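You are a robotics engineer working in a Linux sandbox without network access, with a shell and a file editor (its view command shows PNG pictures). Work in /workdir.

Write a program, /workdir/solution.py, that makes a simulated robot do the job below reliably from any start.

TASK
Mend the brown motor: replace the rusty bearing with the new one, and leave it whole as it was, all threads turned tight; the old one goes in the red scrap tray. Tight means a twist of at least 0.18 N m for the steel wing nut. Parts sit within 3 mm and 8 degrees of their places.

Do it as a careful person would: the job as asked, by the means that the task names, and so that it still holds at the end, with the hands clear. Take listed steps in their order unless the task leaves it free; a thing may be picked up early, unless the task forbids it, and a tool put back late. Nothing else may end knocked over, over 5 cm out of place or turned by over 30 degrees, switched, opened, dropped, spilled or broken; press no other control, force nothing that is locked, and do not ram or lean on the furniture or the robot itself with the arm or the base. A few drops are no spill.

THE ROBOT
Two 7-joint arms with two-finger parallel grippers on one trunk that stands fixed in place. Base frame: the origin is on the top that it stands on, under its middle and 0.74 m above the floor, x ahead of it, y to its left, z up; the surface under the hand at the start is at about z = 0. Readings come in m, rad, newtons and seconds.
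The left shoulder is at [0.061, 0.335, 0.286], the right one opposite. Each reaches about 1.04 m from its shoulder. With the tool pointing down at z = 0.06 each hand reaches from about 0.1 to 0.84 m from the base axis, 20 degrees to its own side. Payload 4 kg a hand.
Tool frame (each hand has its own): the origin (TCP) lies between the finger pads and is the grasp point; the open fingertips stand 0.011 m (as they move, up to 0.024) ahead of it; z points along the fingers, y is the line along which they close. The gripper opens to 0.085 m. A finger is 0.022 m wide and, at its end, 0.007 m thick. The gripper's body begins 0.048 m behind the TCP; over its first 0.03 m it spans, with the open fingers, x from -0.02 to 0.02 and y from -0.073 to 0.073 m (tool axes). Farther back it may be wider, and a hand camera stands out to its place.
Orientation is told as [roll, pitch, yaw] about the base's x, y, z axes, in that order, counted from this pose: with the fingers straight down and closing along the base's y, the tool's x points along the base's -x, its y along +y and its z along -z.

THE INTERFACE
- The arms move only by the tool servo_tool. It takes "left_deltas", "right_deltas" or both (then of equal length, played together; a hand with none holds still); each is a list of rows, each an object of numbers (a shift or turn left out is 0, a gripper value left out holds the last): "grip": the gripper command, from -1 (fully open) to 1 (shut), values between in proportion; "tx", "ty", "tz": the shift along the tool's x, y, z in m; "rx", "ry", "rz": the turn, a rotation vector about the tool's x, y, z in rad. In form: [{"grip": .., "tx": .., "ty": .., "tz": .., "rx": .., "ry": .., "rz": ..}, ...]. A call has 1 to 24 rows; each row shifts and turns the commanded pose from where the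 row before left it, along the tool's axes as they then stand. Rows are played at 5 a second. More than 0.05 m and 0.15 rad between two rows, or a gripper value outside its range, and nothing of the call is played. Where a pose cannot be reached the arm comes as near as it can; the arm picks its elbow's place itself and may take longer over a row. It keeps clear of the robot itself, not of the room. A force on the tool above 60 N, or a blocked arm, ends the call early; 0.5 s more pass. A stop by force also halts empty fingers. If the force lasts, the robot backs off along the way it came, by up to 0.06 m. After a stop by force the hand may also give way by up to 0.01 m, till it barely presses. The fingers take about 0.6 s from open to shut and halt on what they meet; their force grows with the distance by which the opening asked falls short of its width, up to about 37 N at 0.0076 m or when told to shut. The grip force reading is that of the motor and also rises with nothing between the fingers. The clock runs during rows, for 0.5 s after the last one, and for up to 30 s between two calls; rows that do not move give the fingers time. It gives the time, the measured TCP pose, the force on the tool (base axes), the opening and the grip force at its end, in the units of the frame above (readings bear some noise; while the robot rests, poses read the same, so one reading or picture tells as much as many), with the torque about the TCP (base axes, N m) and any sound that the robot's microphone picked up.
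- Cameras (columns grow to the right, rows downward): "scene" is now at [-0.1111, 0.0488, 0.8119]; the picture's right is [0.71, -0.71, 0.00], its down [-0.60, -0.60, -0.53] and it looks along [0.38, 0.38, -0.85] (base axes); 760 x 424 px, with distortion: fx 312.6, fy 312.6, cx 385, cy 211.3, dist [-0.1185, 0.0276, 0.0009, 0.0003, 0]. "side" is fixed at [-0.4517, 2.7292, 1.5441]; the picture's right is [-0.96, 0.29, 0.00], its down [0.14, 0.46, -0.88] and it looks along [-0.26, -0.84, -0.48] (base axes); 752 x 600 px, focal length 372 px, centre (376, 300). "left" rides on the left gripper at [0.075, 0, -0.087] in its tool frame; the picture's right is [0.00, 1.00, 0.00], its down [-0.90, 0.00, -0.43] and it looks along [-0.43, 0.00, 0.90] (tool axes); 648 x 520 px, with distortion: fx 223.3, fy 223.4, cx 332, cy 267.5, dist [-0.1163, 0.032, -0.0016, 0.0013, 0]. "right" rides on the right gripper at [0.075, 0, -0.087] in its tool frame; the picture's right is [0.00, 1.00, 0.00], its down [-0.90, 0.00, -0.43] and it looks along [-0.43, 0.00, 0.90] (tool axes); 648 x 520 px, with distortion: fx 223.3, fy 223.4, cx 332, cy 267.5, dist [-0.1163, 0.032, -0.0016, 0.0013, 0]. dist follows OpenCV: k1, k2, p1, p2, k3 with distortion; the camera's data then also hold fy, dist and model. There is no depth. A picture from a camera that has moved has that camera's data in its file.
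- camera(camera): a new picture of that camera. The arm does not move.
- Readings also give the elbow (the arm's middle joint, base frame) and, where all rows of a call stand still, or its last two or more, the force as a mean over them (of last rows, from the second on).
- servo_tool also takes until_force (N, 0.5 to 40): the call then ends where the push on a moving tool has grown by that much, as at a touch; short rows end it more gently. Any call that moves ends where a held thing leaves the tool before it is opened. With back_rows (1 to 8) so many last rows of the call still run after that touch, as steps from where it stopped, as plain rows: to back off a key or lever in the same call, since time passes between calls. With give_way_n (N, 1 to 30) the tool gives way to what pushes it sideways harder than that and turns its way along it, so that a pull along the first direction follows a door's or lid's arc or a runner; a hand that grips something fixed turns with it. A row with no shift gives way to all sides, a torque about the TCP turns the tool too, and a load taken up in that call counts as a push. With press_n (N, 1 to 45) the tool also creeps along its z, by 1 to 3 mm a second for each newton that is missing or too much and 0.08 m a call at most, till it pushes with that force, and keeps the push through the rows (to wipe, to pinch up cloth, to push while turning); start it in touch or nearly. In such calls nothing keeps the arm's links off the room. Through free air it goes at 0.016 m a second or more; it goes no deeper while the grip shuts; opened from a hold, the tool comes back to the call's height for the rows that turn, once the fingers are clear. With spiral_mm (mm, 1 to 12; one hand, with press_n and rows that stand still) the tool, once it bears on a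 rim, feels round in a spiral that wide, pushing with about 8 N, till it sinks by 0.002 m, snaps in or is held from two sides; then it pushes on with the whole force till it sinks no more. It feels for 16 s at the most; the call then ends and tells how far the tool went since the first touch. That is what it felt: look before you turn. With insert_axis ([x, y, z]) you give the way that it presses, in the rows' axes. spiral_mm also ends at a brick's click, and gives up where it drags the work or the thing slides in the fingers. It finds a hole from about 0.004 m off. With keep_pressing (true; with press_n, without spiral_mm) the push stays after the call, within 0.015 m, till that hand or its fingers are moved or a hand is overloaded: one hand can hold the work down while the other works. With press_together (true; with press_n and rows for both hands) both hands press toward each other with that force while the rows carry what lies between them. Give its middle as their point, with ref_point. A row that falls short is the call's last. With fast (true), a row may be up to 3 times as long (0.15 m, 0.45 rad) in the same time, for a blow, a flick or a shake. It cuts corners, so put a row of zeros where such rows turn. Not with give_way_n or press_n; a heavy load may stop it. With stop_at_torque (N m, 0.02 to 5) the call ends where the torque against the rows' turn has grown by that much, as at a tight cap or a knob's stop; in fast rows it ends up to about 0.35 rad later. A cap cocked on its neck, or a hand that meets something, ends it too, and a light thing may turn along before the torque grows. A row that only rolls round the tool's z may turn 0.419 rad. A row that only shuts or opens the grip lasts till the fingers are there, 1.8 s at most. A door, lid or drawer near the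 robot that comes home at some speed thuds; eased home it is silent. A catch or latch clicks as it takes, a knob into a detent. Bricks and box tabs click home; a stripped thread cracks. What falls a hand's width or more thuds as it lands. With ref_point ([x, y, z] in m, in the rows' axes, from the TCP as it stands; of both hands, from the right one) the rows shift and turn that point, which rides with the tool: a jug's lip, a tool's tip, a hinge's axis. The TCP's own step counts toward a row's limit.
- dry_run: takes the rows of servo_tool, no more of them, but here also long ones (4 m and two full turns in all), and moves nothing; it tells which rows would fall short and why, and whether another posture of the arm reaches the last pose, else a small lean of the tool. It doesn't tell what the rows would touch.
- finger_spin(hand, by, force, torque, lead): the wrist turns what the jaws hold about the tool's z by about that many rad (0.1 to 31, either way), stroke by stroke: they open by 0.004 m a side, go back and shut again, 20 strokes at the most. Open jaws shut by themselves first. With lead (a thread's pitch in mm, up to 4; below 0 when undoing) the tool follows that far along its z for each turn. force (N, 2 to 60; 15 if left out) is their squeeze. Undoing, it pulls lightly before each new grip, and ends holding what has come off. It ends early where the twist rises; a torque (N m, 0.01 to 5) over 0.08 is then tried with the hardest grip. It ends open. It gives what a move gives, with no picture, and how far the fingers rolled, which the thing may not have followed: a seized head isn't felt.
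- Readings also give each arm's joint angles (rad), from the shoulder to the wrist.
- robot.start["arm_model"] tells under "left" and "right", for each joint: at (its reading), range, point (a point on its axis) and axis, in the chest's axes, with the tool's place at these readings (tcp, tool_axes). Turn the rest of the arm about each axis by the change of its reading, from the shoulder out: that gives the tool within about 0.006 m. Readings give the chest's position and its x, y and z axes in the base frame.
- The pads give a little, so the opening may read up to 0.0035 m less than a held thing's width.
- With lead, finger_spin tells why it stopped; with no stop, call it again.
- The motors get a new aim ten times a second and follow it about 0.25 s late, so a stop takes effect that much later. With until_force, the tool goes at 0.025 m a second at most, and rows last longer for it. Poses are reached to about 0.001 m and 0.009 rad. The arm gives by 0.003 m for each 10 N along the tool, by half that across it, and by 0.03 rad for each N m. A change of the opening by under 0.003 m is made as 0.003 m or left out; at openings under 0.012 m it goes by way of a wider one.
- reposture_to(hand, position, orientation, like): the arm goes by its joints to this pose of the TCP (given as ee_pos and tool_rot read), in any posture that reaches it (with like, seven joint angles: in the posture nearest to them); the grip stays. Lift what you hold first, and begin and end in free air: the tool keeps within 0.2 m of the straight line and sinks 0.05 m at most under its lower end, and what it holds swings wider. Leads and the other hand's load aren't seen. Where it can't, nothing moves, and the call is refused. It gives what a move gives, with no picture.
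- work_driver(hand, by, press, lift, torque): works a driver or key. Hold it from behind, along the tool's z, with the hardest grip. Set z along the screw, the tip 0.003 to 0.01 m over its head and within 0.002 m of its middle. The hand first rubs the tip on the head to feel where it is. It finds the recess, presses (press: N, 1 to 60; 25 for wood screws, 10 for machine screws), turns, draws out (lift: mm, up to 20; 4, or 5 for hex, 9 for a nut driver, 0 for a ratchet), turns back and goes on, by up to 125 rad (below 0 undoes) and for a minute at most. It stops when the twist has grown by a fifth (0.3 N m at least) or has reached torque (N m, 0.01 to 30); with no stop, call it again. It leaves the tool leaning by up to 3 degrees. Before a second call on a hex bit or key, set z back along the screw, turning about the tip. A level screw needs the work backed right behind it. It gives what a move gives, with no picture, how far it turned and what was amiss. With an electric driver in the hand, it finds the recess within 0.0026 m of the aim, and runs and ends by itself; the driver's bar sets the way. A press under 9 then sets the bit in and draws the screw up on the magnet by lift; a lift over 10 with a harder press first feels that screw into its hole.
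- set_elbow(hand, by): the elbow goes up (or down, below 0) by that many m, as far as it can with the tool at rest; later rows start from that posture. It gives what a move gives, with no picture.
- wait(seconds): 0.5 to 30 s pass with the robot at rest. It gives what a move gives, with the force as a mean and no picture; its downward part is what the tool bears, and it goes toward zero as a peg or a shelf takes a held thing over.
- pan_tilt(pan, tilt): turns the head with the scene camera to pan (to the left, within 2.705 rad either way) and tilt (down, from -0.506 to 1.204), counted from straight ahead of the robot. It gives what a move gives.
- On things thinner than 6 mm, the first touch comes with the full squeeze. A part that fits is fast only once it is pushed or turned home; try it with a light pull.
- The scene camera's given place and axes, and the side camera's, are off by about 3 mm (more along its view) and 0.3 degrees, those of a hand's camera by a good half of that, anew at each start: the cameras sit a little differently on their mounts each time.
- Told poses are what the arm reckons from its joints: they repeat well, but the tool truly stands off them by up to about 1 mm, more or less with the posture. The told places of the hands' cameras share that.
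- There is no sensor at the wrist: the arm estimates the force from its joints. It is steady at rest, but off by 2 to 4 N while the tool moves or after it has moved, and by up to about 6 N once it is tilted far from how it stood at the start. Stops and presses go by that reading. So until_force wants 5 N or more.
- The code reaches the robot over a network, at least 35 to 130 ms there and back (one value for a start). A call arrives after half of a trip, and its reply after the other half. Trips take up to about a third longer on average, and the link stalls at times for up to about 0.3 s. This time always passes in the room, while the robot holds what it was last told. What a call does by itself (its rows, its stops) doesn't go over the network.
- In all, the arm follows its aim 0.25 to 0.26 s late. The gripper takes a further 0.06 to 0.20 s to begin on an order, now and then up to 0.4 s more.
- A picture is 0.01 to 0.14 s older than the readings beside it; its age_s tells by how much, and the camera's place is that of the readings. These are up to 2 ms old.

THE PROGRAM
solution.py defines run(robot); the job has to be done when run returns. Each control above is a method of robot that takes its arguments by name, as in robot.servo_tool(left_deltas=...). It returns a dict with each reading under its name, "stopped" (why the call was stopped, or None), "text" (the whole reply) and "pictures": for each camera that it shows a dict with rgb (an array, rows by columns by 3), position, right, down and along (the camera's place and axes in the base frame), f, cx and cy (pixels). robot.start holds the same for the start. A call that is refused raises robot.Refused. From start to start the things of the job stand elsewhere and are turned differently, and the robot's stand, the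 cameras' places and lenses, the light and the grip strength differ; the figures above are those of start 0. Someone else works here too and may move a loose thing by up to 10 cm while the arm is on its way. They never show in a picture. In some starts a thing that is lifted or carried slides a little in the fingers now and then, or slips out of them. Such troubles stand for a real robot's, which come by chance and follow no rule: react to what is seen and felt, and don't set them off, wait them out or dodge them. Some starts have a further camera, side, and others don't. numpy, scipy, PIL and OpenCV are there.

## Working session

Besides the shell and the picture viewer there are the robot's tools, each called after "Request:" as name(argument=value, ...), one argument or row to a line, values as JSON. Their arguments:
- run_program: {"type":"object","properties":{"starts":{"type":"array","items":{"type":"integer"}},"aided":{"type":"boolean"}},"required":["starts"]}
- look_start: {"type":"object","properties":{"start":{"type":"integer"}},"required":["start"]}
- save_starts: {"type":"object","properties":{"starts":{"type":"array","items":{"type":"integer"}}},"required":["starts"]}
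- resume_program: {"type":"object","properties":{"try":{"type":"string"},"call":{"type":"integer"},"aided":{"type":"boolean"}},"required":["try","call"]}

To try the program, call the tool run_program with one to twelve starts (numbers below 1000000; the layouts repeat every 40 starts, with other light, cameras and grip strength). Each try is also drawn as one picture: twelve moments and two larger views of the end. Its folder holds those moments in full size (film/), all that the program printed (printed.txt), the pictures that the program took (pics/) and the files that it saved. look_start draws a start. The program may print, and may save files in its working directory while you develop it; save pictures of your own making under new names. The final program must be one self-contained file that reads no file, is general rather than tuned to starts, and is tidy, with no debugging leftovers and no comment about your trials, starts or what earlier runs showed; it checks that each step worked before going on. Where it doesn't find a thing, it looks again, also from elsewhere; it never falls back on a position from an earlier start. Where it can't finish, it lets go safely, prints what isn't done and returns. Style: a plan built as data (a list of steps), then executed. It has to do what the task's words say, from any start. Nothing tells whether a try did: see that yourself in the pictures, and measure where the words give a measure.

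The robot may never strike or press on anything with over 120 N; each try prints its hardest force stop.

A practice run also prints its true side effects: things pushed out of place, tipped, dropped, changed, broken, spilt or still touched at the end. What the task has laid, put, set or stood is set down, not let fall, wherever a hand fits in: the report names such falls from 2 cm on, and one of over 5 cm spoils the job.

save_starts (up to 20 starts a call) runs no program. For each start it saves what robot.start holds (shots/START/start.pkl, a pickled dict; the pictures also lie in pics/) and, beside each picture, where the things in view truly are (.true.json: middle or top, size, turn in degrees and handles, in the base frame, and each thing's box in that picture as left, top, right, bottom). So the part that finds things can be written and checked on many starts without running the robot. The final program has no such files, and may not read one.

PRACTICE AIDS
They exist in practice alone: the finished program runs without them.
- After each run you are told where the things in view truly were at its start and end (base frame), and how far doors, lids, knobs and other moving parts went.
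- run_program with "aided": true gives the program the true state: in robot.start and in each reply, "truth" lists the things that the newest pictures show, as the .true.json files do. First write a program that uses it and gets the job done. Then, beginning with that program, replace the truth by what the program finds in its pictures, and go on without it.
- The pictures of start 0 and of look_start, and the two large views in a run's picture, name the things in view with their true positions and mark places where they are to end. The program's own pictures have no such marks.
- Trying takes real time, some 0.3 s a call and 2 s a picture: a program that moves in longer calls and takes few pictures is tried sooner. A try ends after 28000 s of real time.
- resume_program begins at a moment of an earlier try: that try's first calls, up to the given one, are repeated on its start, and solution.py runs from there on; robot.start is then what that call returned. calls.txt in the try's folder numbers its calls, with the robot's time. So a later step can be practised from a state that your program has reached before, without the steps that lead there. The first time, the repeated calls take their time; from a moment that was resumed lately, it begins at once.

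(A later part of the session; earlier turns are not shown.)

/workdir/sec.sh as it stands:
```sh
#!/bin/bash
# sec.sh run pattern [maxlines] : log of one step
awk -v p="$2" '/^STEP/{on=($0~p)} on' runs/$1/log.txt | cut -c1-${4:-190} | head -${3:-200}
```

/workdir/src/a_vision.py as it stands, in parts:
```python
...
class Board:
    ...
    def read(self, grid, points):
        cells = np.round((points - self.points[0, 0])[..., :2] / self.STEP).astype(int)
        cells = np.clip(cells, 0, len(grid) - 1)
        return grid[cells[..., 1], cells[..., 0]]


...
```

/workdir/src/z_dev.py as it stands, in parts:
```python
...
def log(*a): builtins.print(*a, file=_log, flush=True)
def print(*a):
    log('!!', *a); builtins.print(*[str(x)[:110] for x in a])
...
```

```bash
cd /workdir; cat runs/030_start250/printed.txt | head -30; ./sec.sh 030_start250 'take the third wing nut off' 110 170
```

```text
take the canopy off: CHAOS: the held thing left the tool
freeing the hand: the canopy slipped out
take the second wing nut off: CHAOS: the held thing left the tool
freeing the hand: the second wing nut slipped out
take the third wing nut off: the third wing nut does not come off
take the cover off: CHAOS: the held thing left the tool
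freeing the hand: the cover slipped out
lay the rusty bearing in the red tray: CHAOS: the held thing left the tool
freeing the hand: the rusty bearing slipped out
set the second wing nut on its stud: the second wing nut slipped out
set the second wing nut on its stud: stopped in row 1 (left hand): the force on the tool passed its limit at 6
The motor is mended.
STEP take the third wing nut off at call 207 cpu 36
  #208 416s 7r  [410.9 558.9 174.4] r2,-5,3.072 F-0,1,1 M0.02 o11.9 J-1.3,0.8,-1.3,-0.1  
  #210 PIC v29
 =best_match (v29) . 0.0171 [485.0 553.5 48.0] 0.0200 0.0010 -> P([485.0 553.5 48.0] t0.0@0 s0.81 h0)
 =fit_edges (v29) . P([485.0 553.5 48.0] t0.0@0 s0.81 h0) 2 -> P([485.0 553.2 48.0] t0.0@0 s0.99 h0)
 =threefold_angle v29 . [485.0 553.2 59.0] -> (1.3545 0.9704)
  #211 419s 6r  [474.7 500.6 174.1] r2,-5,3.072 F-0,-1,1 M0.02 o11.9 J-1.1,0.8,-1.2,-0.2  
  #213 PIC v30
 =fit_shape v30 . [548.9 495.0 51.0] 0.0060 -> P([548.6 494.5 51.0] t0.0@0 s0.84 h138)
 >close_on third wing nut P([548.6 494.5 51.0] t0.0@0 s0.84 h138) -2.3062
  #214 422s 1r  [474.7 500.7 174.0] r4,-5,3.072 F-0,-0,1 M0.02 o24.1 J-1.1,0.8,-1.2,-0.2  
  #215 423s 4r  [474.8 500.5 174.1] r-2,2,-2.309 F-2,-0,0 M-0.13 o24.1 J-0.7,0.5,-0.5,-0.7  
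  #216 425s 6r  [548.7 494.4 101.7] r-4,-3,-2.302 F1,-1,2 M0.03 o24.1 J-0.6,0.7,-0.4,-0.8  
 >settle [548.6 494.5 103.0] .
  #217 426s 2r  [549.0 494.9 103.2] r-4,-3,-2.302 F1,-1,2 M0.01 o24.1 J-0.6,0.7,-0.4,-0.8  
  #218 428s 8r until_=8 [549.0 494.2 77.8] r-4,-3,-2.302 F2,1,1 M-0.03 o24.1 J-0.6,0.8,-0.4,-0.8  
 >settle [548.6 494.5 78.0] .
  #219 429s 1r  [549.4 495.1 77.9] r-2,-3,-2.302 F4,1,-0 M-0.02 o12.8 J-0.6,0.8,-0.4,-0.8  
 =comes_free third wing nut -> False
  #220 431s 4r  [547.0 494.5 77.5] r-7,5,-0.876 F-4,1,0 M0.07 o12.8 J0.1,0.8,0.7,-1.5  
 =comes_free third wing nut -> False
  #221 436s 15r  [547.8 494.9 77.9] r2,-4,2.257 F2,2,2 M0.02 o12.8 J-0.9,1.0,-1.0,0.5  
  #222 439s 8r  [548.2 492.3 76.9] r-2,-2,-0.873 F-0,-2,-2 M-0.05 o12.8 J0.3,1.0,1.2,-1.2  
 =comes_free third wing nut -> False
  #223 444s 15r  [548.7 493.8 78.8] r-2,-5,2.264 F3,2,0 M0.00 o12.8 J-0.8,1.0,-1.0,0.5  
  #224 447s 8r  [547.5 492.9 78.0] r-2,0,-0.876 F-0,2,-3 M0.01 o12.8 J0.3,1.0,1.2,-1.1  
 =comes_free third wing nut -> False
  #225 452s 15r  [548.5 493.4 78.4] r-5,0,2.262 F3,2,1 M0.08 o12.8 J-0.8,1.0,-1.0,0.5  
  #226 454s 8r  [547.0 493.1 77.5] r-2,2,-0.880 F0,1,-4 M-0.13 o12.8 J0.3,1.1,1.3,-1.1  
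 =comes_free third wing nut -> False
  #227 459s 15r  [548.3 493.8 78.4] r-3,-5,2.267 F2,2,-1 M-0.04 o12.8 J-0.8,1.0,-0.9,0.5  
  #228 462s 8r  [547.5 492.7 77.7] r2,2,-0.883 F2,-0,-1 M0.02 o12.8 J0.3,1.1,1.3,-1.1  
 =comes_free third wing nut -> False
  #229 467s 15r  [547.9 493.8 78.6] r-4,-2,2.264 F4,2,1 M0.01 o12.8 J-0.8,0.9,-0.9,0.6  
  #230 469s 8r  [547.2 492.7 77.9] r2,0,-0.885 F2,1,-3 M0.07 o12.8 J0.3,1.1,1.3,-1.1  
 =comes_free third wing nut -> False
  #231 474s 15r  [548.0 493.5 78.8] r-9,-2,2.260 F3,3,0 M0.14 o12.8 J-0.8,0.9,-0.9,0.6  
  #232 477s 8r  [547.2 492.6 78.3] r3,0,-0.883 F4,1,-2 M-0.04 o12.8 J0.2,0.9,1.0,-1.3  
 =comes_free third wing nut -> False
  #233 482s 15r  [547.8 493.5 79.4] r-5,0,2.262 F5,1,0 M0.05 o12.8 J-0.9,1.1,-1.2,0.4  
  #234 485s 8r  [547.0 492.6 78.7] r4,2,-0.880 F4,2,-4 M0.04 o12.8 J0.2,0.9,1.0,-1.3  
 =comes_free third wing nut -> False
  #235 490s 15r  [548.0 493.3 80.7] r-5,0,2.264 F6,3,2 M0.00 o12.8 J-0.9,1.1,-1.2,0.4  
  #236 493s 8r  [546.4 492.7 79.7] r3,4,-0.883 F5,2,-1 M0.01 o12.8 J0.2,0.9,1.0,-1.2  
 =comes_free third wing nut -> False
  #237 498s 15r  [547.4 493.1 79.1] r-7,-3,2.266 F7,3,0 M0.00 o12.8 J-0.9,1.1,-1.1,0.4  
  #238 501s 8r  [546.8 491.8 78.6] r3,-5,-0.890 F5,4,-5 M0.00 o11.9 J0.3,1.0,1.1,-1.2  
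 =comes_free third wing nut -> False
  #239 506s 15r  [547.6 492.7 81.1] r-9,-2,2.260 F9,4,-0 M-0.08 o11.9 J-0.9,1.0,-1.1,0.4  
  #240 509s 8r  [545.9 492.5 80.3] r5,0,-0.885 F4,2,-2 M-0.07 o11.9 J0.3,1.0,1.1,-1.2  
  #241 510s 2r  [545.8 492.4 80.4] r3,2,-0.883 F7,3,-9 M-0.05 o11.9 J0.3,1.0,1.1,-1.2  
  #242 511s 1r  [545.8 492.4 80.3] r3,0,-0.883 F4,2,-2 M-0.06 o11.9 J0.3,1.0,1.1,-1.2  
 =comes_free third wing nut -> False
  #243 516s 15r  [547.0 492.7 81.1] r-7,0,2.262 F7,4,-0 M-0.01 o11.9 J-0.9,1.0,-1.1,0.5  
  #244 518s 8r  [545.6 491.9 80.5] r3,0,-0.888 F5,4,-4 M-0.17 o11.9 J0.3,1.0,1.1,-1.2   T:ceimot[483.0 553.0 71.0]t0y-134 rel[-62.6 61.1 -9.5]
  #245 520s 2r  [545.6 491.9 80.5] r2,2,-0.888 F6,3,-9 M-0.14 o11.9 J0.3,1.0,1.1,-1.2  
  #246 520s 1r  [545.6 491.8 80.5] r2,4,-0.888 F4,2,-3 M-0.16 o11.9 J0.3,1.0,1.1,-1.2  
 =comes_free third wing nut -> False
  #247 526s 15r  [546.5 492.3 81.8] r-12,2,2.260 F10,4,-1 M-0.16 o11.9 J-0.9,1.0,-1.1,0.5  
  #248 528s 8r  [544.9 490.8 83.3] r8,4,-0.883 F4,2,2 M-0.03 o11.9 J0.3,1.0,1.2,-1.2  
  #249 529s 2r  [544.8 491.1 84.6] r7,5,-0.883 F6,3,-4 M-0.06 o11.9 J0.3,1.0,1.2,-1.2  
  #250 530s 1r  [544.7 491.1 84.4] r8,4,-0.883 F4,2,3 M-0.06 o11.9 J0.3,1.0,1.2,-1.2  
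 =comes_free third wing nut -> False
  #251 535s 15r  [545.6 491.7 80.4] r-12,-4,2.258 F8,5,0 M-0.16 o11.9 J-0.9,1.0,-1.0,0.5  
  #252 538s 8r  [544.3 490.4 80.3] r3,4,-0.881 F5,4,-0 M0.05 o11.9 J0.3,1.0,1.2,-1.2  
  #253 539s 2r  [544.2 490.8 81.3] r3,6,-0.881 F6,5,-5 M0.07 o11.9 J0.3,1.0,1.2,-1.2  
  #254 540s 1r  [544.1 490.8 81.3] r5,4,-0.881 F5,4,1 M0.06 o11.9 J0.3,1.0,1.2,-1.2  
 =comes_free third wing nut -> False
  #255 545s 15r  [545.2 491.2 80.5] r-7,-2,2.266 F8,6,-1 M-0.05 o11.9 J-0.9,1.0,-1.0,0.5  
  #256 548s 8r  [542.9 490.4 80.5] r5,4,-0.881 F4,3,-0 M0.10 o11.9 J0.3,1.0,1.2,-1.1   T:ceimot[483.0 552.0 71.0]t0y-135 rel[-59.9 61.6 -9.5]
  #257 549s 2r  [542.7 490.9 81.9] r5,6,-0.881 F6,4,-5 M0.10 o11.9 J0.3,1.0,1.2,-1.1  
  #258 550s 1r  [542.6 490.9 81.5] r5,4,-0.881 F4,3,2 M0.09 o11.9 J0.3,1.0,1.2,-1.1  
 =comes_free third wing nut -> False
  #259 555s 15r  [543.8 491.3 80.5] r-9,-2,2.261 F7,6,1 M-0.12 o12.8 J-0.8,1.0,-1.0,0.5   T:stenut[544.0 491.0 67.0]t0y-58 rel[0.2 -0.3 -13.5]
  #260 558s 8r  [543.6 488.7 80.2] r7,2,-0.880 F8,2,-1 M-0.17 o12.8 J0.3,1.1,1.3,-1.1  
  #261 558s 2r  [543.5 488.7 80.6] r5,2,-0.879 F10,3,-6 M-0.15 o12.8 J0.3,1.0,1.3,-1.1  
  #262 559s 1r  [543.5 488.7 81.0] r7,2,-0.880 F7,2,1 M-0.16 o12.8 J0.3,1.0,1.2,-1.1  
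 =comes_free third wing nut -> False
  #263 564s 15r  [544.3 489.8 80.8] r-9,-1,2.269 F10,5,0 M-0.10 o11.9 J-0.8,0.9,-0.9,0.5  
  #264 567s 8r  [542.7 489.3 81.0] r7,0,-0.887 F4,6,-0 M-0.03 o11.9 J0.3,1.1,1.3,-1.1   T:stenut[543.0 490.0 69.0]t1y-71 rel[0.3 0.7 -12.0]
  #265 568s 2r  [542.5 489.3 81.6] r4,2,-0.885 F6,7,-5 M-0.04 o11.9 J0.3,1.1,1.3,-1.1  
  #266 569s 1r  [542.4 489.3 81.8] r5,0,-0.885 F4,6,1 M-0.05 o11.9 J0.3,1.1,1.3,-1.1  
 =comes_free third wing nut -> False
  #267 574s 15r  [543.4 490.2 79.9] r-14,0,2.256 F9,8,-0 M0.09 o11.9 J-0.8,0.9,-0.9,0.6  
  #268 576s 8r  [542.8 488.0 80.8] r11,2,-0.883 F8,6,0 M-0.05 o11.9 J0.4,1.1,1.3,-1.1   T:stenut[543.0 490.0 69.0]t1y108 rel[0.2 2.0 -11.8]
  #269 578s 2r  [542.5 488.3 81.1] r9,4,-0.883 F9,6,-4 M-0.06 o11.9 J0.4,1.1,1.3,-1.1  
  #270 578s 1r  [542.3 488.4 81.3] r11,2,-0.883 F7,5,2 M-0.05 o11.9 J0.4,1.1,1.3,-1.1  
 =comes_free third wing nut -> False
  #271 583s 15r  [543.6 489.3 79.9] r-16,0,2.255 F11,7,-0 M0.01 o11.9 J-0.8,0.9,-0.9,0.6   T:stenut[543.0 490.0 66.0]t0y107 rel[-0.6 0.7 -13.9] ceimot[482.0 552.0 71.0]t0
  #272 586s 8r  [538.5 489.9 79.9] r4,7,-0.872 F3,6,1 M0.01 o12.5 J0.3,0.9,1.0,-1.3   T:stenut[541.0 488.0 67.0]t1y-69 rel[2.5 -1.9 -12.9] stenut[368.0 506.0 15.0]t118y14
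  #273 587s 2r  [538.4 489.5 81.9] r4,9,-0.872 F5,6,-3 M0.01 o12.5 J0.3,0.9,1.0,-1.3  
  #274 588s 1r  [538.4 489.5 81.4] r2,7,-0.872 F2,4,3 M0.00 o12.5 J0.3,0.9,1.0,-1.3  
 =comes_free third wing nut -> False
  #275 593s 15r  [540.1 488.9 80.6] r-14,-2,2.272 F9,5,1 M-0.05 o11.9 J-0.9,1.1,-1.2,0.4   T:stenut[540.0 488.0 67.0]t0y-70 rel[-0.1 -0.9 -13.6]
  #276 596s 8r  [540.5 485.8 81.5] r7,-4,-0.887 F7,1,0 M0.01 o11.9 J0.3,0.9,1.0,-1.2   T:crecan[625.0 655.0 21.0]t0y-161 rel[84.5 169.2 -60.5] stenut[540.0 488.0 69.0]t1y
  #277 597s 2r  [540.4 485.8 81.9] r5,-2,-0.887 F10,2,-6 M0.02 o11.9 J0.3,0.9,1.1,-1.2  
  #278 598s 1r  [540.4 485.7 82.0] r7,-4,-0.886 F8,1,0 M0.01 o11.9 J0.3,0.9,1.0,-1.2  
 =comes_free third wing nut -> False
  #279 603s 15r  [540.7 487.3 80.4] r-14,-2,2.264 F10,4,0 M0.03 o11.9 J-0.9,1.0,-1.1,0.4  
  #280 606s 8r  [539.2 485.9 80.5] r7,5,-0.887 F7,2,-0 M-0.06 o11.9 J0.3,1.0,1.1,-1.2  
  #281 606s 2r  [539.0 486.3 81.3] r7,7,-0.887 F8,2,-4 M-0.04 o11.9 J0.3,0.9,1.1,-1.2  
  #282 607s 1r  [538.9 486.3 81.4] r7,7,-0.887 F4,2,4 M-0.05 o11.9 J0.3,0.9,1.1,-1.2  
 =comes_free third wing nut -> False
  #283 612s 15r  [540.2 486.7 80.2] r-14,2,2.258 F8,6,1 M-0.02 o11.9 J-0.9,1.0,-1.1,0.4   T:stenut[539.0 487.0 67.0]t0y-72 rel[-1.2 0.3 -13.2] ceimot[481.0 551.0 71.0]t0y
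  #284 615s 8r  [537.5 485.8 80.4] r7,2,-0.880 F8,4,-1 M-0.16 o11.9 J0.3,1.0,1.1,-1.2  
  #285 616s 2r  [537.3 485.8 80.9] r5,3,-0.878 F10,5,-5 M-0.15 o11.9 J0.3,1.0,1.1,-1.2  
  #286 617s 1r  [537.2 485.9 81.4] r5,2,-0.879 F6,3,2 M-0.15 o11.9 J0.3,1.0,1.1,-1.2  
 =comes_free third wing nut -> False
  #287 622s 15r  [538.7 486.1 80.8] r-12,0,2.260 F6,6,2 M0.08 o11.9 J-0.9,1.0,-1.1,0.4  
  #288 625s 8r  [538.2 483.9 80.9] r9,3,-0.878 F7,3,-3 M0.09 o11.9 J0.3,1.0,1.2,-1.2   T:stenut[538.0 485.0 69.0]t1y-72 rel[-0.2 1.1 -11.9] ceimot[481.0 551.0 71.0]t0y-13
```

```bash
cd /workdir; ./sec.sh 030_start250 'set the second wing nut' 200 200 | grep -n -B25 -A8 -i 'slipped out' | head -90
```

```text
69- >stand_up second wing nut P([362.2 309.5 18.8] t62.0@-81 s0.69 h279)
70-  #633 1219s 7r  [308.7 436.3 270.5] r-2,-7,3.070 F-1,1,-0 M-0.05 o39.7 J0.1,-0.1,0.5,0.4  
71-  #635 PIC v82
72-  #636 1223s 13r  [534.1 662.4 269.2] r0,-7,3.070 F1,-1,0 M-0.19 o39.7 J-0.4,0.7,0.5,0.9  
73-  #638 PIC v83
74-  #639 DRY 'every row is in reach'
75- >pinch second wing nut P([362.2 309.5 18.8] t62.0@-81 s0.69 h279) -4.5624 0.6100
76-  #640 1226s 1r  [534.5 663.1 269.2] r0,-7,3.072 F2,-2,0 M-0.18 o43.5 J-0.4,0.7,0.5,0.9  
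77-  #641 1228s 5r  [533.7 663.2 270.1] r5,-5,1.719 F1,0,1 M-0.10 o43.5 J-0.8,0.7,-0.5,1.8  
78-  #642 1232s 20r  [370.6 258.8 84.9] r4,-331,1.724 F0,-0,0 M0.18 o43.5 J0.3,0.6,-0.3,0.5  ['left hand out of reach, approached as far as the arm can: row 17 (row 17: the arm would me']
79- >settle [370.0 257.6 83.1] .
80-  #643 1232s 3r  [370.5 258.9 84.9] r4,-331,1.724 F0,-0,0 M0.19 o43.5 J0.3,0.6,-0.3,0.5  ['left hand out of reach, approached as far as the arm can: row 1 (row 1: the arm would meet']
81-  #644 1233s 3r  [370.5 258.9 84.9] r4,-331,1.724 F0,-0,0 M0.17 o43.5 J0.3,0.6,-0.3,0.5  ['left hand out of reach, approached as far as the arm can: row 1 (row 1: the arm would meet']
82-  #645 1234s 3r  [370.5 258.9 84.9] r4,-331,1.724 F0,-0,0 M0.17 o43.5 J0.3,0.6,-0.3,0.5  ['left hand out of reach, approached as far as the arm can: row 1 (row 1: the arm would meet']
83-  #646 1235s 3r  [370.5 258.9 84.9] r4,-331,1.724 F0,-0,0 M0.18 o43.5 J0.3,0.6,-0.3,0.5  ['left hand out of reach, approached as far as the arm can: row 1 (row 1: the arm would meet']
84-  #647 1238s 12r until_=8 [365.5 286.8 40.7] r5,-331,1.724 F-1,0,-1 M0.06 o43.5 J0.3,0.6,-0.2,0.4  
85-  #648 1240s 6r until_=8 [365.2 290.9 34.9] r4,-331,1.724 F0,1,-0 M0.06 o43.5 J0.3,0.6,-0.2,0.4  
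86-  #649 1240s 2r until_=7 [365.2 290.8 33.8] r4,-331,1.724 F-0,1,0 M0.06 o43.5 J0.3,0.6,-0.2,0.4  
87-  #650 1242s 1r  [365.4 290.7 34.9] r-2,-330,1.717 F0,0,2 M0.02 o28.4 J0.3,0.6,-0.2,0.4  
88-  #651 1243s 3r  [364.6 290.8 68.4] r0,-330,1.717 F-2,-0,-2 M-0.24 o28.4 J0.2,0.6,-0.2,0.5  
89- >settle [365.1 291.2 69.0] .
90-  #652 1246s 10r  [365.2 291.5 68.8] r7,908,1.728 F2,1,1 M-0.68 o28.4 J-1.3,1.2,-1.1,1.7   T:stenut[367.0 276.0 51.0]t47y8 rel[1.8 -15.5 -17.8]
91-  #653 1250s 24r until_=6 [365.0 291.1 37.4] r-3,914,1.721 F2,2,2 M-0.62 o28.4 J-1.3,1.3,-1.0,1.7 TOUCH 
92-  #654 1251s 11r until_=6 [364.6 291.1 37.2] r-2,914,1.721 F2,2,1 M-0.65 o0.0 J-1.3,1.3,-1.0,1.7 TOUCH  T:stenut[368.0 259.0 15.0]t90y53 rel[3.4 -32.1 -22.2]
93-  #655 1253s 0r second=1.5 [364.7 291.1 37.3] r-3,914,1.721 F2,2,1 M-0.65 o0.0 J-1.3,1.3,-1.0,1.7  
94:!! set the second wing nut on its stud: the second wing nut slipped out
95- >recover 
96-  #657 1255s 1r  [364.7 291.1 37.3] r-2,914,1.721 F2,2,1 M-0.63 o11.9 J-1.3,1.3,-1.0,1.7  
97-  #658 1257s 4r  [358.8 331.1 68.1] r-4,912,1.721 F4,2,1 M-0.90 o11.9 J-1.4,1.2,-1.1,1.7  
98-  #659 1258s 6r  [359.0 331.4 175.4] r-5,911,1.719 F3,1,-0 M-0.73 o11.9 J-1.5,1.1,-1.3,1.6  
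99-  #660 1260s 5r  [359.1 331.4 175.3] r902,173,-3.126 F3,-1,2 M-0.72 o11.9 J-1.4,0.8,-0.9,0.9  
100-  #661 1264s 16r  [405.5 557.5 175.1] r-2,3,3.072 F0,0,-1 M-0.08 o11.9 J-0.9,0.4,-0.5,0.4  
101-  #663 PIC v84
102- =best_match (v84) . 0.0171 [481.2 551.3 48.0] 0.0200 0.0010 -> P([481.2 552.3 48.0] t0.0@0 s0.80 h0)
```

```bash
cd /workdir; ./sec.sh 030_start250 'set the second wing nut' 400 230 | grep -n -B22 -A8 'passed its limit' | head -70
```

```text
164- =fit_shape v90 . [253.1 279.6 9.0] 0.0080 -> P([255.1 273.6 18.8] t62.0@59 s0.16 h59)
165-  #701 1317s 4r  [287.2 306.8 174.3] r2,2,3.069 F-1,2,-0 M-0.15 o39.1 J-0.5,0.0,-0.6,-0.0  
166-  #703 PIC v91
167- =fit_shape v91 . [362.4 301.5 9.0] 0.0200 -> P([362.1 307.1 18.8] t62.0@-81 s0.67 h279)
168- >stand_up second wing nut P([362.1 307.1 18.8] t62.0@-81 s0.67 h279)
169-  #704 1320s 7r  [307.4 436.3 269.6] r2,2,3.066 F-1,1,-1 M-0.10 o39.1 J-0.7,-0.0,-0.3,0.5  
170-  #706 PIC v92
171-  #707 1325s 13r  [534.5 662.2 269.6] r3,3,3.068 F-1,2,-1 M-0.09 o39.1 J-0.7,0.7,-0.2,0.6  
172-  #709 PIC v93
173-  #710 DRY 'every row is in reach'
174- >pinch second wing nut P([362.1 307.1 18.8] t62.0@-81 s0.67 h279) -4.5624 0.6100
175-  #711 1328s 1r  [534.4 662.2 269.6] r3,3,3.068 F-1,2,-1 M-0.09 o43.2 J-0.7,0.7,-0.2,0.6  
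176-  #712 1329s 5r  [534.6 662.5 269.9] r2,3,1.721 F1,0,0 M-0.15 o43.2 J-1.0,0.9,-1.1,1.6  
177-  #713 1333s 20r  [369.2 254.5 83.1] r0,-337,1.719 F-2,-1,-1 M-0.17 o43.2 J-0.1,0.7,-0.8,0.1  ['left hand out of reach, approached as far as the arm can: row 17 (row 17: the arm would me']
178- >settle [370.0 255.2 83.1] .
179-  #714 1334s 3r  [369.2 254.6 83.2] r0,-337,1.719 F-2,-1,-1 M-0.16 o43.2 J-0.1,0.7,-0.8,0.1  ['left hand out of reach, approached as far as the arm can: row 1 (row 1: the arm would meet']
180-  #715 1335s 3r  [369.2 254.6 83.2] r0,-337,1.719 F-2,-1,-1 M-0.16 o43.2 J-0.1,0.7,-0.8,0.1  ['left hand out of reach, approached as far as the arm can: row 1 (row 1: the arm would meet']
181-  #716 1336s 3r  [369.2 254.6 83.2] r0,-337,1.719 F-2,-1,-1 M-0.16 o43.2 J-0.1,0.7,-0.8,0.1  ['left hand out of reach, approached as far as the arm can: row 1 (row 1: the arm would meet']
182-  #717 1336s 3r  [369.2 254.6 83.2] r0,-337,1.719 F-2,-1,-1 M-0.15 o43.2 J-0.1,0.7,-0.8,0.1  ['left hand out of reach, approached as far as the arm can: row 1 (row 1: the arm would meet']
183-  #718 1339s 12r until_=8 [364.9 284.8 40.7] r0,-335,1.719 F-2,-1,-1 M-0.21 o43.2 J-0.1,0.8,-0.8,0.0  
184-  #719 1341s 5r until_=8 [364.5 289.6 34.0] r0,-337,1.719 F-1,-1,-2 M-0.07 o43.2 J-0.1,0.8,-0.7,0.0  
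185-  #720 1342s 2r until_=7 [364.6 289.5 34.0] r0,-335,1.719 F-1,-1,-2 M-0.07 o43.2 J-0.1,0.8,-0.7,0.0  
186:  #721 1343s 1r  [365.4 289.0 35.5] r5,-337,1.719 F-0,-1,-0 M0.01 o26.4 J-0.1,0.8,-0.7,0.0 stopped in row 1 (left hand): the force on the tool passed its limit at 60 N (the readings  T:stenut[336.0 310.0 15.0]t108y165 rel[-29.4 21
187:!! set the second wing nut on its stud: stopped in row 1 (left hand): the force on the tool passed its limit at 60 N (the readings are from after the stop); the commanded pose is now the measured one
188- >recover 
189- T:stenut[336.0 309.0 15.0]t118y166 rel[-29.4 20.1 -20.7]
190-  #723 1345s 1r  [365.4 288.9 35.7] r4,-337,1.719 F-0,-1,-0 M0.00 o38.3 J-0.1,0.8,-0.7,0.0  
191-  #724 1346s 4r  [367.3 272.5 83.2] r2,-337,1.719 F-3,1,-1 M-0.27 o38.3 J-0.1,0.7,-0.8,0.1  
192-  #725 1348s 5r  [367.6 272.3 175.8] r2,-337,1.719 F-1,-1,-2 M-0.12 o38.3 J-0.2,0.5,-1.0,0.4  
193-  #726 1350s 5r  [367.7 272.0 174.7] r-330,-75,3.082 F1,0,-1 M0.13 o38.3 J0.5,0.3,0.0,-0.6  
194-  #727 1353s 14r  [406.7 557.4 175.0] r0,2,3.066 F-1,-2,0 M-0.15 o38.3 J-0.5,0.4,0.1,0.7  
195-  #729 PIC v94
```

```bash
cd /workdir; cat runs/030_start259/printed.txt; grep -n '>pinch' runs/030_start259/log.txt | head; 
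```

```text
take the first wing nut off: CHAOS: the held thing left the tool
freeing the hand: the first wing nut slipped out
take the second wing nut off: CHAOS: the held thing left the tool
freeing the hand: the second wing nut slipped out
make room for the cover: the fingers missed the first wing nut
make room for the cover: the fingers missed the first wing nut
lay the rusty bearing in the red tray: CHAOS: the held thing left the tool
freeing the hand: the rusty bearing slipped out
lay the rusty bearing in the red tray: stopped in row 6 (left hand): the held thing left the tool; the command
freeing the hand: the rusty bearing slipped out
set the first wing nut on its stud: the fingers missed the first wing nut
set the first wing nut on its stud: the fingers missed the first wing nut
set the first wing nut on its stud: the fingers missed the first wing nut
set the first wing nut on its stud: the fingers missed the first wing nut
set the first wing nut on its stud: the fingers missed the first wing nut
set the first wing nut on its stud: the fingers missed the first wing nut
set the first wing nut on its stud: the fingers missed the first wing nut
set the first wing nut on its stud: the fingers missed the first wing nut
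Not done: set the first wing nut on its stud; turn the first wing nut tight; set the second wing nut on its st
475: >pinch first wing nut P([554.8 718.9 18.8] t62.0@-174 s0.70 h186) -3.0416
512: >pinch first wing nut P([512.9 688.1 18.8] t62.0@-18 s0.73 h342) -3.4534 0.6100
548: >pinch first wing nut P([502.0 670.7 18.8] t62.0@1 s0.73 h1) -3.1166
911: >pinch first wing nut P([501.9 670.3 18.8] t62.0@3 s0.71 h3) -3.0916 0.6100
958: >pinch first wing nut P([501.7 670.5 18.8] t62.0@3 s0.72 h3) -3.0916 0.6100
1004: >pinch first wing nut P([501.5 670.5 18.8] t62.0@3 s0.71 h3) -3.0916 0.6100
1050: >pinch first wing nut P([501.4 670.5 18.8] t62.0@1 s0.73 h1) -3.1166 0.6100
1097: >pinch first wing nut P([501.6 670.5 18.8] t62.0@1 s0.73 h1) -3.1166 0.6100
1143: >pinch first wing nut P([501.8 670.4 18.8] t62.0@3 s0.72 h3) -3.0916 0.6100
1190: >pinch first wing nut P([501.4 670.4 18.8] t62.0@1 s0.72 h1) -3.1166 0.6100
```

```bash
cd /workdir; sed -n '468,570p' runs/030_start259/log.txt | grep -v '=fit_shape\|=best_match' | cut -c1-200; echo ......; sed -n '905,930p' runs/030_start259/log.txt | cut -c1-200; grep -h '=threefold' runs/030_start259/log.txt | head -3
```

```text
 >stand_up first wing nut P([554.8 718.9 18.8] t62.0@-174 s0.70 h186)
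  #299 606s 13r  [307.3 426.2 270.1] r-3,-2,-3.068 F-1,-2,0 M-0.04 o24.4 J-1.6,-0.1,-1.1,0.4  
  #301 PIC v48
  #302 610s 13r  [533.7 651.3 269.7] r-3,-2,-3.068 F1,-2,1 M-0.18 o24.4 J-0.9,0.8,-0.8,0.2  
  #304 PIC v49
  #305 DRY 'every row is in reach'
 >pinch first wing nut P([554.8 718.9 18.8] t62.0@-174 s0.70 h186) -3.0416
  #306 612s 1r  [533.7 651.1 269.7] r-3,-2,-3.068 F1,-2,1 M-0.18 o43.2 J-0.9,0.8,-0.8,0.2  
  #307 615s 9r  [542.7 717.4 92.1] r3,2,-3.044 F-3,-2,1 M0.02 o43.2 J-1.0,1.1,-0.8,0.2  
 >settle [542.5 717.6 91.8] .
  #308 618s 12r until_=8 [542.5 718.0 40.0] r3,2,-3.044 F0,-2,1 M0.09 o43.2 J-1.0,1.1,-0.7,0.2  
  #309 619s 5r until_=8 [542.7 717.5 32.3] r3,2,-3.044 F-0,-2,0 M-0.07 o43.2 J-1.0,1.1,-0.7,0.2  
  #310 620s 2r until_=7 [542.8 717.5 32.3] r3,2,-3.044 F-0,-2,0 M-0.07 o43.2 J-1.0,1.1,-0.7,0.2  
  #311 621s 1r  [542.9 718.1 33.2] r0,2,-3.044 F-1,-2,0 M0.03 o28.1 J-1.0,1.1,-0.7,0.2  
 >lay_down [524.7 684.6 9.0] -0.3630
  #312 622s 4r  [542.7 718.2 76.8] r3,2,-3.044 F-0,-3,0 M-0.17 o28.1 J-1.0,1.1,-0.8,0.2  
  #313 625s 8r  [542.7 717.3 76.1] r4,5,-0.363 F-1,-3,1 M-0.02 o28.1 J-0.2,1.2,1.2,-1.5   T:stenut[538.0 719.0 58.0]t90y-106 rel[-4.7 1.7 -18.1]
  #314 627s 6r  [524.8 684.5 51.5] r0,3,-0.365 F-1,-3,0 M-0.07 o28.1 J-0.1,1.2,1.2,-1.5  
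  #315 630s 10r until_=6 [524.5 684.3 34.5] r0,3,-0.365 F0,-4,-0 M-0.11 o28.1 J-0.1,1.2,1.2,-1.5  
  #316 630s 1r  [525.5 687.3 34.5] r4,4,-0.363 F2,2,-1 M-0.23 o38.9 J-0.1,1.2,1.2,-1.5  
  #317 632s 3r  [524.9 684.5 65.3] r2,2,-0.365 F1,-4,0 M-0.09 o39.7 J-0.1,1.1,1.2,-1.5  
 >locate first wing nut
  #318 632s 1r  [524.7 684.1 100.5] r2,4,-0.365 F-1,-2,-1 M-0.03 o39.7 J-0.1,1.1,1.2,-1.5  
  #319 635s 8r  [524.5 684.4 100.8] r-2,0,-3.066 F0,-3,2 M-0.11 o39.7 J-1.0,1.0,-0.8,0.1  
  #320 637s 6r  [449.8 678.8 174.9] r-2,0,-3.066 F0,-4,-0 M-0.09 o39.7 J-1.2,0.8,-0.8,0.2  
  #322 PIC v50
 >stand_up first wing nut P([512.9 688.1 18.8] t62.0@-18 s0.73 h342)
  #323 642s 12r  [306.4 425.5 270.1] r-3,0,-3.066 F0,-2,-0 M-0.19 o39.7 J-1.6,-0.1,-1.1,0.4  
  #325 PIC v51
  #326 647s 13r  [534.0 649.7 270.1] r-2,0,-3.066 F1,-4,1 M-0.05 o39.7 J-0.9,0.8,-0.8,0.2  
  #328 PIC v52
  #329 DRY 'every row is in reach'
 >pinch first wing nut P([512.9 688.1 18.8] t62.0@-18 s0.73 h342) -3.4534 0.6100
  #330 650s 1r  [534.0 649.6 269.9] r-2,0,-3.066 F1,-4,1 M-0.04 o43.5 J-0.9,0.8,-0.8,0.2  
  #331 652s 10r  [557.0 667.2 85.3] r-96,-548,2.883 F-0,-1,1 M-0.14 o43.5 J-0.5,1.3,-0.6,0.5  
 >settle [556.5 667.2 85.0] .
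  #332 655s 12r until_=8 [533.2 678.9 42.6] r-94,-546,2.885 F2,-1,3 M0.12 o43.5 J-0.6,1.3,-0.6,0.4  
  #333 656s 6r until_=8 [532.6 679.3 42.6] r-96,-544,2.882 F1,-2,2 M-0.21 o43.2 J-0.6,1.3,-0.6,0.4 TOUCH 
  #334 657s 1r  [533.1 679.0 42.3] r-98,-548,2.882 F1,-3,0 M-0.05 o0.0 J-0.6,1.3,-0.6,0.4   T:stenut[509.0 671.0 15.0]t90y-83 rel[-24.1 -8.0 -27.3]
  #335 659s 1r  [532.9 678.9 42.6] r-96,-548,2.882 F1,-1,-0 M-0.06 o43.5 J-0.6,1.3,-0.6,0.4  
  #336 660s 4r  [557.3 666.2 84.6] r-96,-548,2.882 F-0,-2,1 M-0.20 o43.5 J-0.5,1.3,-0.6,0.5  
!! make room for the cover: the fingers missed the first wing nut
 >recover 
  #338 662s 1r  [557.0 666.5 84.2] r-96,-548,2.882 F-0,-2,1 M-0.19 o55.7 J-0.5,1.3,-0.6,0.5  
  #339 663s 4r  [580.6 655.3 126.4] r-96,-548,2.882 F-1,-1,1 M-0.13 o55.7 J-0.4,1.3,-0.5,0.6  
  #340 664s 3r  [581.0 654.8 174.6] r-96,-548,2.880 F1,-4,-0 M-0.23 o55.7 J-0.4,1.3,-0.5,0.7  
 >locate first wing nut
  #341 667s 12r  [437.6 682.8 175.2] r2,0,-3.063 F1,-3,-0 M-0.08 o55.7 J-1.2,0.8,-0.8,0.2  
  #343 PIC v53
  #344 671s 4r  [433.2 662.4 175.8] r2,0,-3.063 F-1,-3,1 M-0.07 o55.7 J-1.2,0.7,-0.8,0.2  
  #346 PIC v54
 >stand_up first wing nut P([502.0 670.7 18.8] t62.0@1 s0.73 h1)
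  #347 675s 11r  [306.9 425.2 269.3] r2,0,-3.063 F-2,-3,-1 M0.16 o55.7 J-1.6,-0.1,-1.2,0.4  
  #349 PIC v55
  #350 680s 13r  [533.2 651.3 269.3] r2,0,-3.063 F-1,-4,1 M-0.14 o55.7 J-0.9,0.8,-0.8,0.2  
  #352 PIC v56
  #353 DRY 'every row is in reach'
 >pinch first wing nut P([502.0 670.7 18.8] t62.0@1 s0.73 h1) -3.1166
  #354 682s 1r  [533.2 651.1 269.3] r2,0,-3.063 F-1,-4,1 M-0.13 o43.5 J-0.9,0.8,-0.8,0.2  
  #355 684s 7r  [513.8 671.6 91.8] r-4,2,-3.117 F1,-2,0 M-0.06 o43.5 J-1.0,1.0,-0.8,0.2  
 >settle [514.3 671.0 91.8] .
  #356 686s 12r until_=8 [515.3 671.1 80.2] r-4,2,-3.117 F1,-2,2 M-0.07 o43.5 J-1.0,1.0,-0.7,0.2 TOUCH 
  #357 687s 10r until_=8 [515.4 671.8 74.9] r-5,7,-3.112 F4,-0,-1 M0.03 o43.2 J-1.0,1.0,-0.7,0.1 TOUCH 
  #358 688s 9r until_=8 [515.6 671.6 73.6] r2,2,-3.117 F3,-2,0 M0.07 o43.5 J-1.0,1.0,-0.7,0.2 TOUCH 
  #359 690s 22r until_=8 [515.6 671.6 73.3] r2,2,-3.117 F3,-2,3 M0.07 o43.5 J-1.0,1.0,-0.7,0.2 TOUCH 
  #360 692s 1r  [514.1 671.5 73.0] r3,2,-3.117 F1,-1,1 M0.01 o0.0 J-1.0,1.0,-0.7,0.2  
  #361 693s 1r  [514.3 673.9 73.0] r0,4,-3.113 F0,0,-0 M0.15 o43.2 J-1.0,1.0,-0.7,0.2   T:ceimot[484.0 554.0 71.0]t0y-134 rel[-30.3 -119.9 -2.0]
  #362 694s 2r  [514.2 668.8 91.2] r3,2,-3.117 F-1,-4,1 M-0.14 o43.5 J-1.0,0.9,-0.7,0.2  
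!! make room for the cover: the fingers missed the first wing nut
 >recover 
  #364 696s 1r  [514.2 668.5 90.7] r3,2,-3.117 F-1,-4,1 M-0.09 o55.7 J-1.0,0.9,-0.7,0.2  
  #365 697s 4r  [514.1 668.7 141.1] r3,2,-3.117 F0,-2,1 M-0.05 o55.7 J-1.0,0.9,-0.8,0.2  
  #366 698s 2r  [513.7 668.0 174.7] r3,2,-3.117 F0,-3,0 M0.00 o55.7 J-1.0,0.8,-0.8,0.2  
  #367 701s 13r  [306.3 426.1 269.7] r0,0,-3.065 F-1,-2,1 M-0.04 o55.7 J-1.5,-0.1,-1.1,0.4  
  #369 PIC v57
  #370 705s 13r  [534.2 650.6 269.2] r2,0,-3.065 F-1,-5,1 M0.06 o55.7 J-0.9,0.8,-0.8,0.2  
  #372 PIC v58
 =free_spot cover -> [612.7 714.6 9.0]
STEP take the cover off at call 372 cpu 71
 >locate cover
......
 >stand_up first wing nut P([501.9 670.3 18.8] t62.0@3 s0.71 h3)
  #584 1025s 11r  [306.8 425.3 270.4] r-2,0,-3.065 F-1,-4,2 M-0.02 o69.9 J-0.9,-0.0,-0.5,0.3  
  #586 PIC v98
  #587 1029s 13r  [533.4 650.8 269.6] r-2,-2,-3.065 F0,-6,1 M-0.23 o69.9 J-0.8,0.7,-0.4,0.4  
  #589 PIC v99
  #590 DRY 'every row is in reach'
 >pinch first wing nut P([501.9 670.3 18.8] t62.0@3 s0.71 h3) -3.0916 0.6100
  #591 1032s 1r  [533.4 650.7 269.6] r-2,-2,-3.065 F0,-6,0 M-0.23 o43.2 J-0.8,0.7,-0.4,0.4  
  #592 1035s 10r  [540.0 663.6 88.1] r-127,-438,-3.030 F1,-4,1 M-0.19 o43.2 J-0.5,1.2,-0.2,0.3  
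 >settle [541.2 663.3 88.1] .
  #593 1036s 2r  [541.4 663.5 87.9] r-127,-436,-3.030 F1,-2,0 M-0.15 o43.2 J-0.5,1.2,-0.2,0.3  
  #594 1038s 12r until_=8 [532.9 666.2 72.1] r-129,-431,-3.026 F1,-1,2 M-0.29 o42.9 J-0.5,1.2,-0.2,0.3 TOUCH 
  #595 1039s 8r until_=8 [533.2 665.3 71.0] r-131,-428,-3.026 F1,-3,1 M-0.32 o43.2 J-0.5,1.2,-0.2,0.3 TOUCH 
  #596 1040s 22r until_=8 [532.7 665.7 70.6] r-126,-436,-3.026 F1,-0,2 M-0.22 o43.2 J-0.5,1.2,-0.2,0.3 TOUCH 
  #597 1042s 1r  [532.8 665.1 70.6] r-124,-436,-3.028 F-1,-3,1 M-0.45 o0.0 J-0.5,1.2,-0.2,0.3  
  #598 1043s 1r  [532.7 665.5 71.1] r-126,-437,-3.030 F-1,-0,2 M-0.26 o42.9 J-0.5,1.2,-0.2,0.3  
  #599 1044s 2r  [541.5 662.0 88.2] r-124,-436,-3.030 F-0,-2,0 M-0.14 o42.9 J-0.5,1.2,-0.2,0.3  
!! set the first wing nut on its stud: the fingers missed the first wing nut
 >recover 
  #601 1046s 1r  [541.3 662.4 88.0] r-124,-436,-3.028 F-0,-2,1 M-0.14 o54.8 J-0.5,1.2,-0.2,0.3  
  #602 1047s 4r  [562.7 658.4 133.3] r-124,-436,-3.030 F1,-4,0 M-0.31 o54.8 J-0.5,1.2,-0.2,0.4  
  #603 1048s 3r  [563.3 657.6 174.3] r-124,-436,-3.030 F-2,-2,1 M-0.22 o54.8 J-0.5,1.2,-0.2,0.4  
  #604 1051s 12r  [408.7 548.0 175.5] r-2,-2,-3.062 F0,-4,0 M-0.17 o54.8 J-0.8,0.4,-0.4,0.3  
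  #606 PIC v100
 =best_match (v100) . 0.0171 [484.1 553.2 48.0] 0.0200 0.0010 -> P([484.1 552.2 48.0] t0.0@0 s0.78 h0)
 =fit_edges (v100) . P([484.1 552.2 48.0] t0.0@0 s0.78 h0) 2 -> P([484.1 552.6 48.0] t0.0@0 s0.98 h0)
 =threefold_angle v7 . [484.7 554.6 59.0] -> (1.3085 1.0545)
 =threefold_angle v34 . [484.7 554.5 59.0] -> (1.3085 1.0439)
 =threefold_angle v36 . [485.3 554.3 59.0] -> (1.3095 0.9871)
```

```bash
cd /workdir; cat > dev/strokes.py <<'E'
import re,sys,glob,numpy as np
pat=re.compile(r'#(\d+) \d+s (\d+)r (.*?)\[([\d.\- ]+)\] r(\S+) F(\S+) M(\S+) o(\S+)')
for run in sys.argv[1:]:
  for f in sorted(glob.glob(f'runs/{run}_*/log.txt')):
    step=None; out=[]
    def flush():
        if step and len(S)>5:
            P=np.array([s[0] for s in S]); F=np.array([s[1] for s in S])
            mid=(P[:-1]+P[1:])/2; 
            out.append(f"{step}:n{len(S)//2} w{(mid[-1]-mid[1])[0]:+.1f},{(mid[-1]-mid[1])[1]:+.1f} F{F[-4:,0].mean():+.0f},{F[-4:,1].mean():+.0f}")
    S=[]
    L=open(f).read().split('\n')
    for i,l in enumerate(L):
        if l.startswith('STEP') or l.startswith('!!'):
            flush(); S=[]
            if l.startswith('STEP'):
                step=('u' if 'nut off' in l else 't' if 'tight' in l else None)
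            continue
        m=pat.search(l)
        if m and step and 11<float(m[8])<14:
            n=int(m[2]); p=np.array(m[4].split(),float)
            if p[2]<86 and (n>=14 or (n==8 and 'until' not in m[3])):
                S.append((p,np.array(m[6].split(','),float)))
    flush()
    print(f.split('/')[1],' | '.join(out))
E
python3 dev/strokes.py 028 030
```

```text
028_start200 u:n12 w-0.1,+0.0 F-2,+0 | u:n12 w-0.1,+1.7 F-3,-1 | u:n12 w+0.2,+0.4 F-2,+0 | t:n12 w-0.6,+1.0 F-1,+0 | t:n13 w-0.2,+0.3 F-1,+2 | t:n12 w-0.7,+0.0 F-2,+0
028_start201 u:n12 w-65.4,-100.8 F-3,+0 | u:n12 w+50.9,-78.2 F-2,+2 | u:n13 w-0.9,-1.9 F-0,+2 | t:n12 w-2.1,+0.4 F+0,-0 | t:n12 w-1.3,+1.5 F-2,-1 | t:n13 w+0.0,+0.1 F-2,-0
028_start202 u:n13 w-1.5,+0.3 F+1,+2 | u:n12 w-0.4,+1.5 F-0,-4 | u:n12 w+0.2,-0.6 F-0,+0 | t:n12 w+0.8,+0.1 F+1,+1 | t:n12 w-1.1,+0.5 F+0,+0 | t:n12 w-0.2,+0.4 F+2,+0
028_start203 u:n12 w-3.2,+1.5 F+0,-2 | u:n12 w+44.9,-63.6 F-2,-3 | u:n12 w-0.2,-0.8 F-0,-1 | t:n12 w+1.2,+0.0 F-4,-2 | t:n12 w+0.2,-1.8 F-2,-0 | t:n13 w+0.1,+1.0 F-2,-2
028_start204 u:n12 w-0.5,-0.3 F+0,+1 | u:n12 w+0.2,-1.4 F-1,-0 | u:n12 w-0.5,-0.5 F-1,-1 | t:n12 w-0.1,+0.1 F+0,-1 | t:n12 w+0.4,+0.5 F+0,-1 | t:n13 w-0.2,+0.4 F-0,-0
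028_start205 u:n12 w-35.1,-129.0 F+1,+0 | u:n12 w+3.1,-109.9 F-2,-1 | u:n12 w+0.1,-1.0 F-2,+2 | t:n12 w+2.1,-0.1 F-4,+1 | t:n12 w+0.1,-1.9 F-1,+3 | t:n13 w-1.3,-0.4 F-0,+0
028_start206 u:n12 w+0.8,-0.6 F-2,-0 | u:n12 w+0.0,-1.1 F-1,+1 | u:n12 w+0.9,-0.4 F-2,+2 | t:n12 w-1.4,+0.5 F+2,+1 | t:n12 w-0.5,+1.2 F-0,-0 | t:n13 w-0.3,-0.1 F-1,+0
028_start207 u:n12 w-0.3,+0.0 F-1,-2 | u:n14 w-18.8,-122.1 F+0,-4 | u:n14 w+4.1,+1.9 F-4,-2 | t:n12 w+1.0,-0.3 F-2,-2 | t:n12 w+0.5,-4.3 F-2,+2 | t:n13 w-3.7,-3.4 F+1,+0
028_start208 u:n12 w-0.2,-0.7 F+0,-0 | u:n12 w+0.6,-0.2 F-1,-0 | u:n12 w-0.0,-0.8 F+0,-0 | t:n11 w+0.1,+0.2 F+0,-0 | t:n12 w-0.5,+1.2 F+1,-0 | t:n12 w-0.3,+0.1 F+2,-2
028_start209 u:n12 w+0.3,-0.9 F-2,-1 | u:n12 w+0.9,+0.0 F-2,+0 | u:n12 w+0.5,+0.1 F-0,+0 | t:n12 w-0.7,-0.1 F+1,+0 | t:n12 w-0.1,+0.8 F+0,+0 | t:n13 w-0.3,-1.2 F+0,+1
028_start211 u:n12 w+0.8,-0.1 F-2,+0 | u:n12 w-0.2,+0.3 F-2,-1 | u:n12 w-0.2,+0.6 F-1,+1 | t:n12 w-0.8,+0.5 F-0,+1 | t:n12 w+0.4,-0.6 F+0,+1 | t:n13 w-1.0,-1.2 F-1,+2
028_start215 u:n12 w-0.6,+0.6 F-0,-1 | u:n12 w-0.5,-1.7 F-1,-1 | u:n12 w+0.8,-0.6 F-2,+0 | t:n12 w-0.4,+0.2 F-0,+1 | t:n12 w-1.2,+1.3 F-1,+0 | t:n13 w-0.2,+0.3 F-0,+0
030_start242 u:n12 w+0.8,+0.5 F-2,+1 | u:n12 w+64.3,+103.1 F-2,+2 | u:n12 w-2.0,-1.6 F+0,+2 | t:n12 w-0.4,-0.1 F+0,-0 | t:n13 w-1.5,+3.7 F+0,+1 | t:n12 w+1.4,+0.8 F-2,+0
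030_start250 u:n12 w-0.4,+0.5 F-2,+1 | u:n12 w+0.4,-6.0 F-2,+2 | u:n24 w-11.0,-8.8 F+8,+6 | t:n12 w-1.4,+0.7 F+0,-0 | t:n12 w-0.7,+3.5 F-1,-4 | t:n12 w+4.8,+3.4 F-4,-2
030_start252 u:n12 w-4.3,+0.2 F+4,-0 | u:n12 w-0.6,+2.0 F-1,-2 | u:n12 w-0.4,-1.4 F-1,+0 | t:n12 w+1.6,-0.6 F-2,-0 | t:n12 w-0.5,-2.1 F-0,+2 | t:n13 w-1.0,+0.6 F+1,+0
030_start253 u:n12 w-1.6,+0.1 F+1,+0 | u:n12 w+0.0,-0.5 F-1,-0 | u:n12 w-0.6,-2.2 F+1,+0 | t:n12 w+0.1,+0.8 F-1,+1 | t:n12 w-0.4,+0.7 F+1,+1 | t:n13 w-0.1,+0.4 F+0,+0
030_start257 u:n12 w-0.6,-0.2 F-1,-0 | u:n12 w+0.1,-0.3 F-0,-2 | u:n12 w+0.7,+0.0 F-0,+0 | t:n12 w+0.4,-0.6 F-0,-1 | t:n12 w-1.7,+0.3 F-1,+1 | t:n12 w-1.0,-0.3 F-1,+0
030_start259 u:n13 w+0.8,-0.2 F-1,-4 | u:n12 w+0.4,-1.7 F-1,-3 | u:n12 w-0.5,-0.3 F-1,-3
030_start262 u:n12 w+0.2,-0.3 F-2,-2 | u:n12 w-0.7,-0.6 F-1,-2 | u:n12 w+0.6,+0.5 F-2,-0 | t:n12 w+0.5,+0.6 F+1,-1 | t:n12 w+0.4,+0.8 F+1,+0 | t:n13 w-1.6,-0.4 F+2,-0
030_start268 u:n12 w+0.7,+0.1 F-1,+0 | u:n12 w-0.1,-0.6 F+0,-0 | u:n12 w-0.2,-0.4 F+1,+0 | t:n12 w-1.6,-0.1 F+1,-0 | t:n12 w+0.4,+1.1 F+1,-0 | t:n13 w+0.0,-0.6 F+2,-0
030_start269 u:n12 w+1.9,-0.4 F-2,-2 | u:n12 w-15.6,-125.2 F+0,-2 | u:n12 w+2.0,+0.0 F-2,-2 | t:n12 w-0.2,-0.4 F+1,-1 | t:n13 w-0.6,-0.2 F+2,-2 | t:n13 w-2.2,-2.7 F+1,+0
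030_start270 u:n12 w-0.9,+0.0 F-0,-2 | u:n12 w+0.0,+0.8 F-4,-4 | u:n12 w+0.9,-1.1 F-2,-1 | t:n12 w+1.1,-0.4 F-4,-2 | t:n12 w+0.4,-2.2 F-4,+1 | t:n12 w-0.6,-0.6 F-2,-1
```

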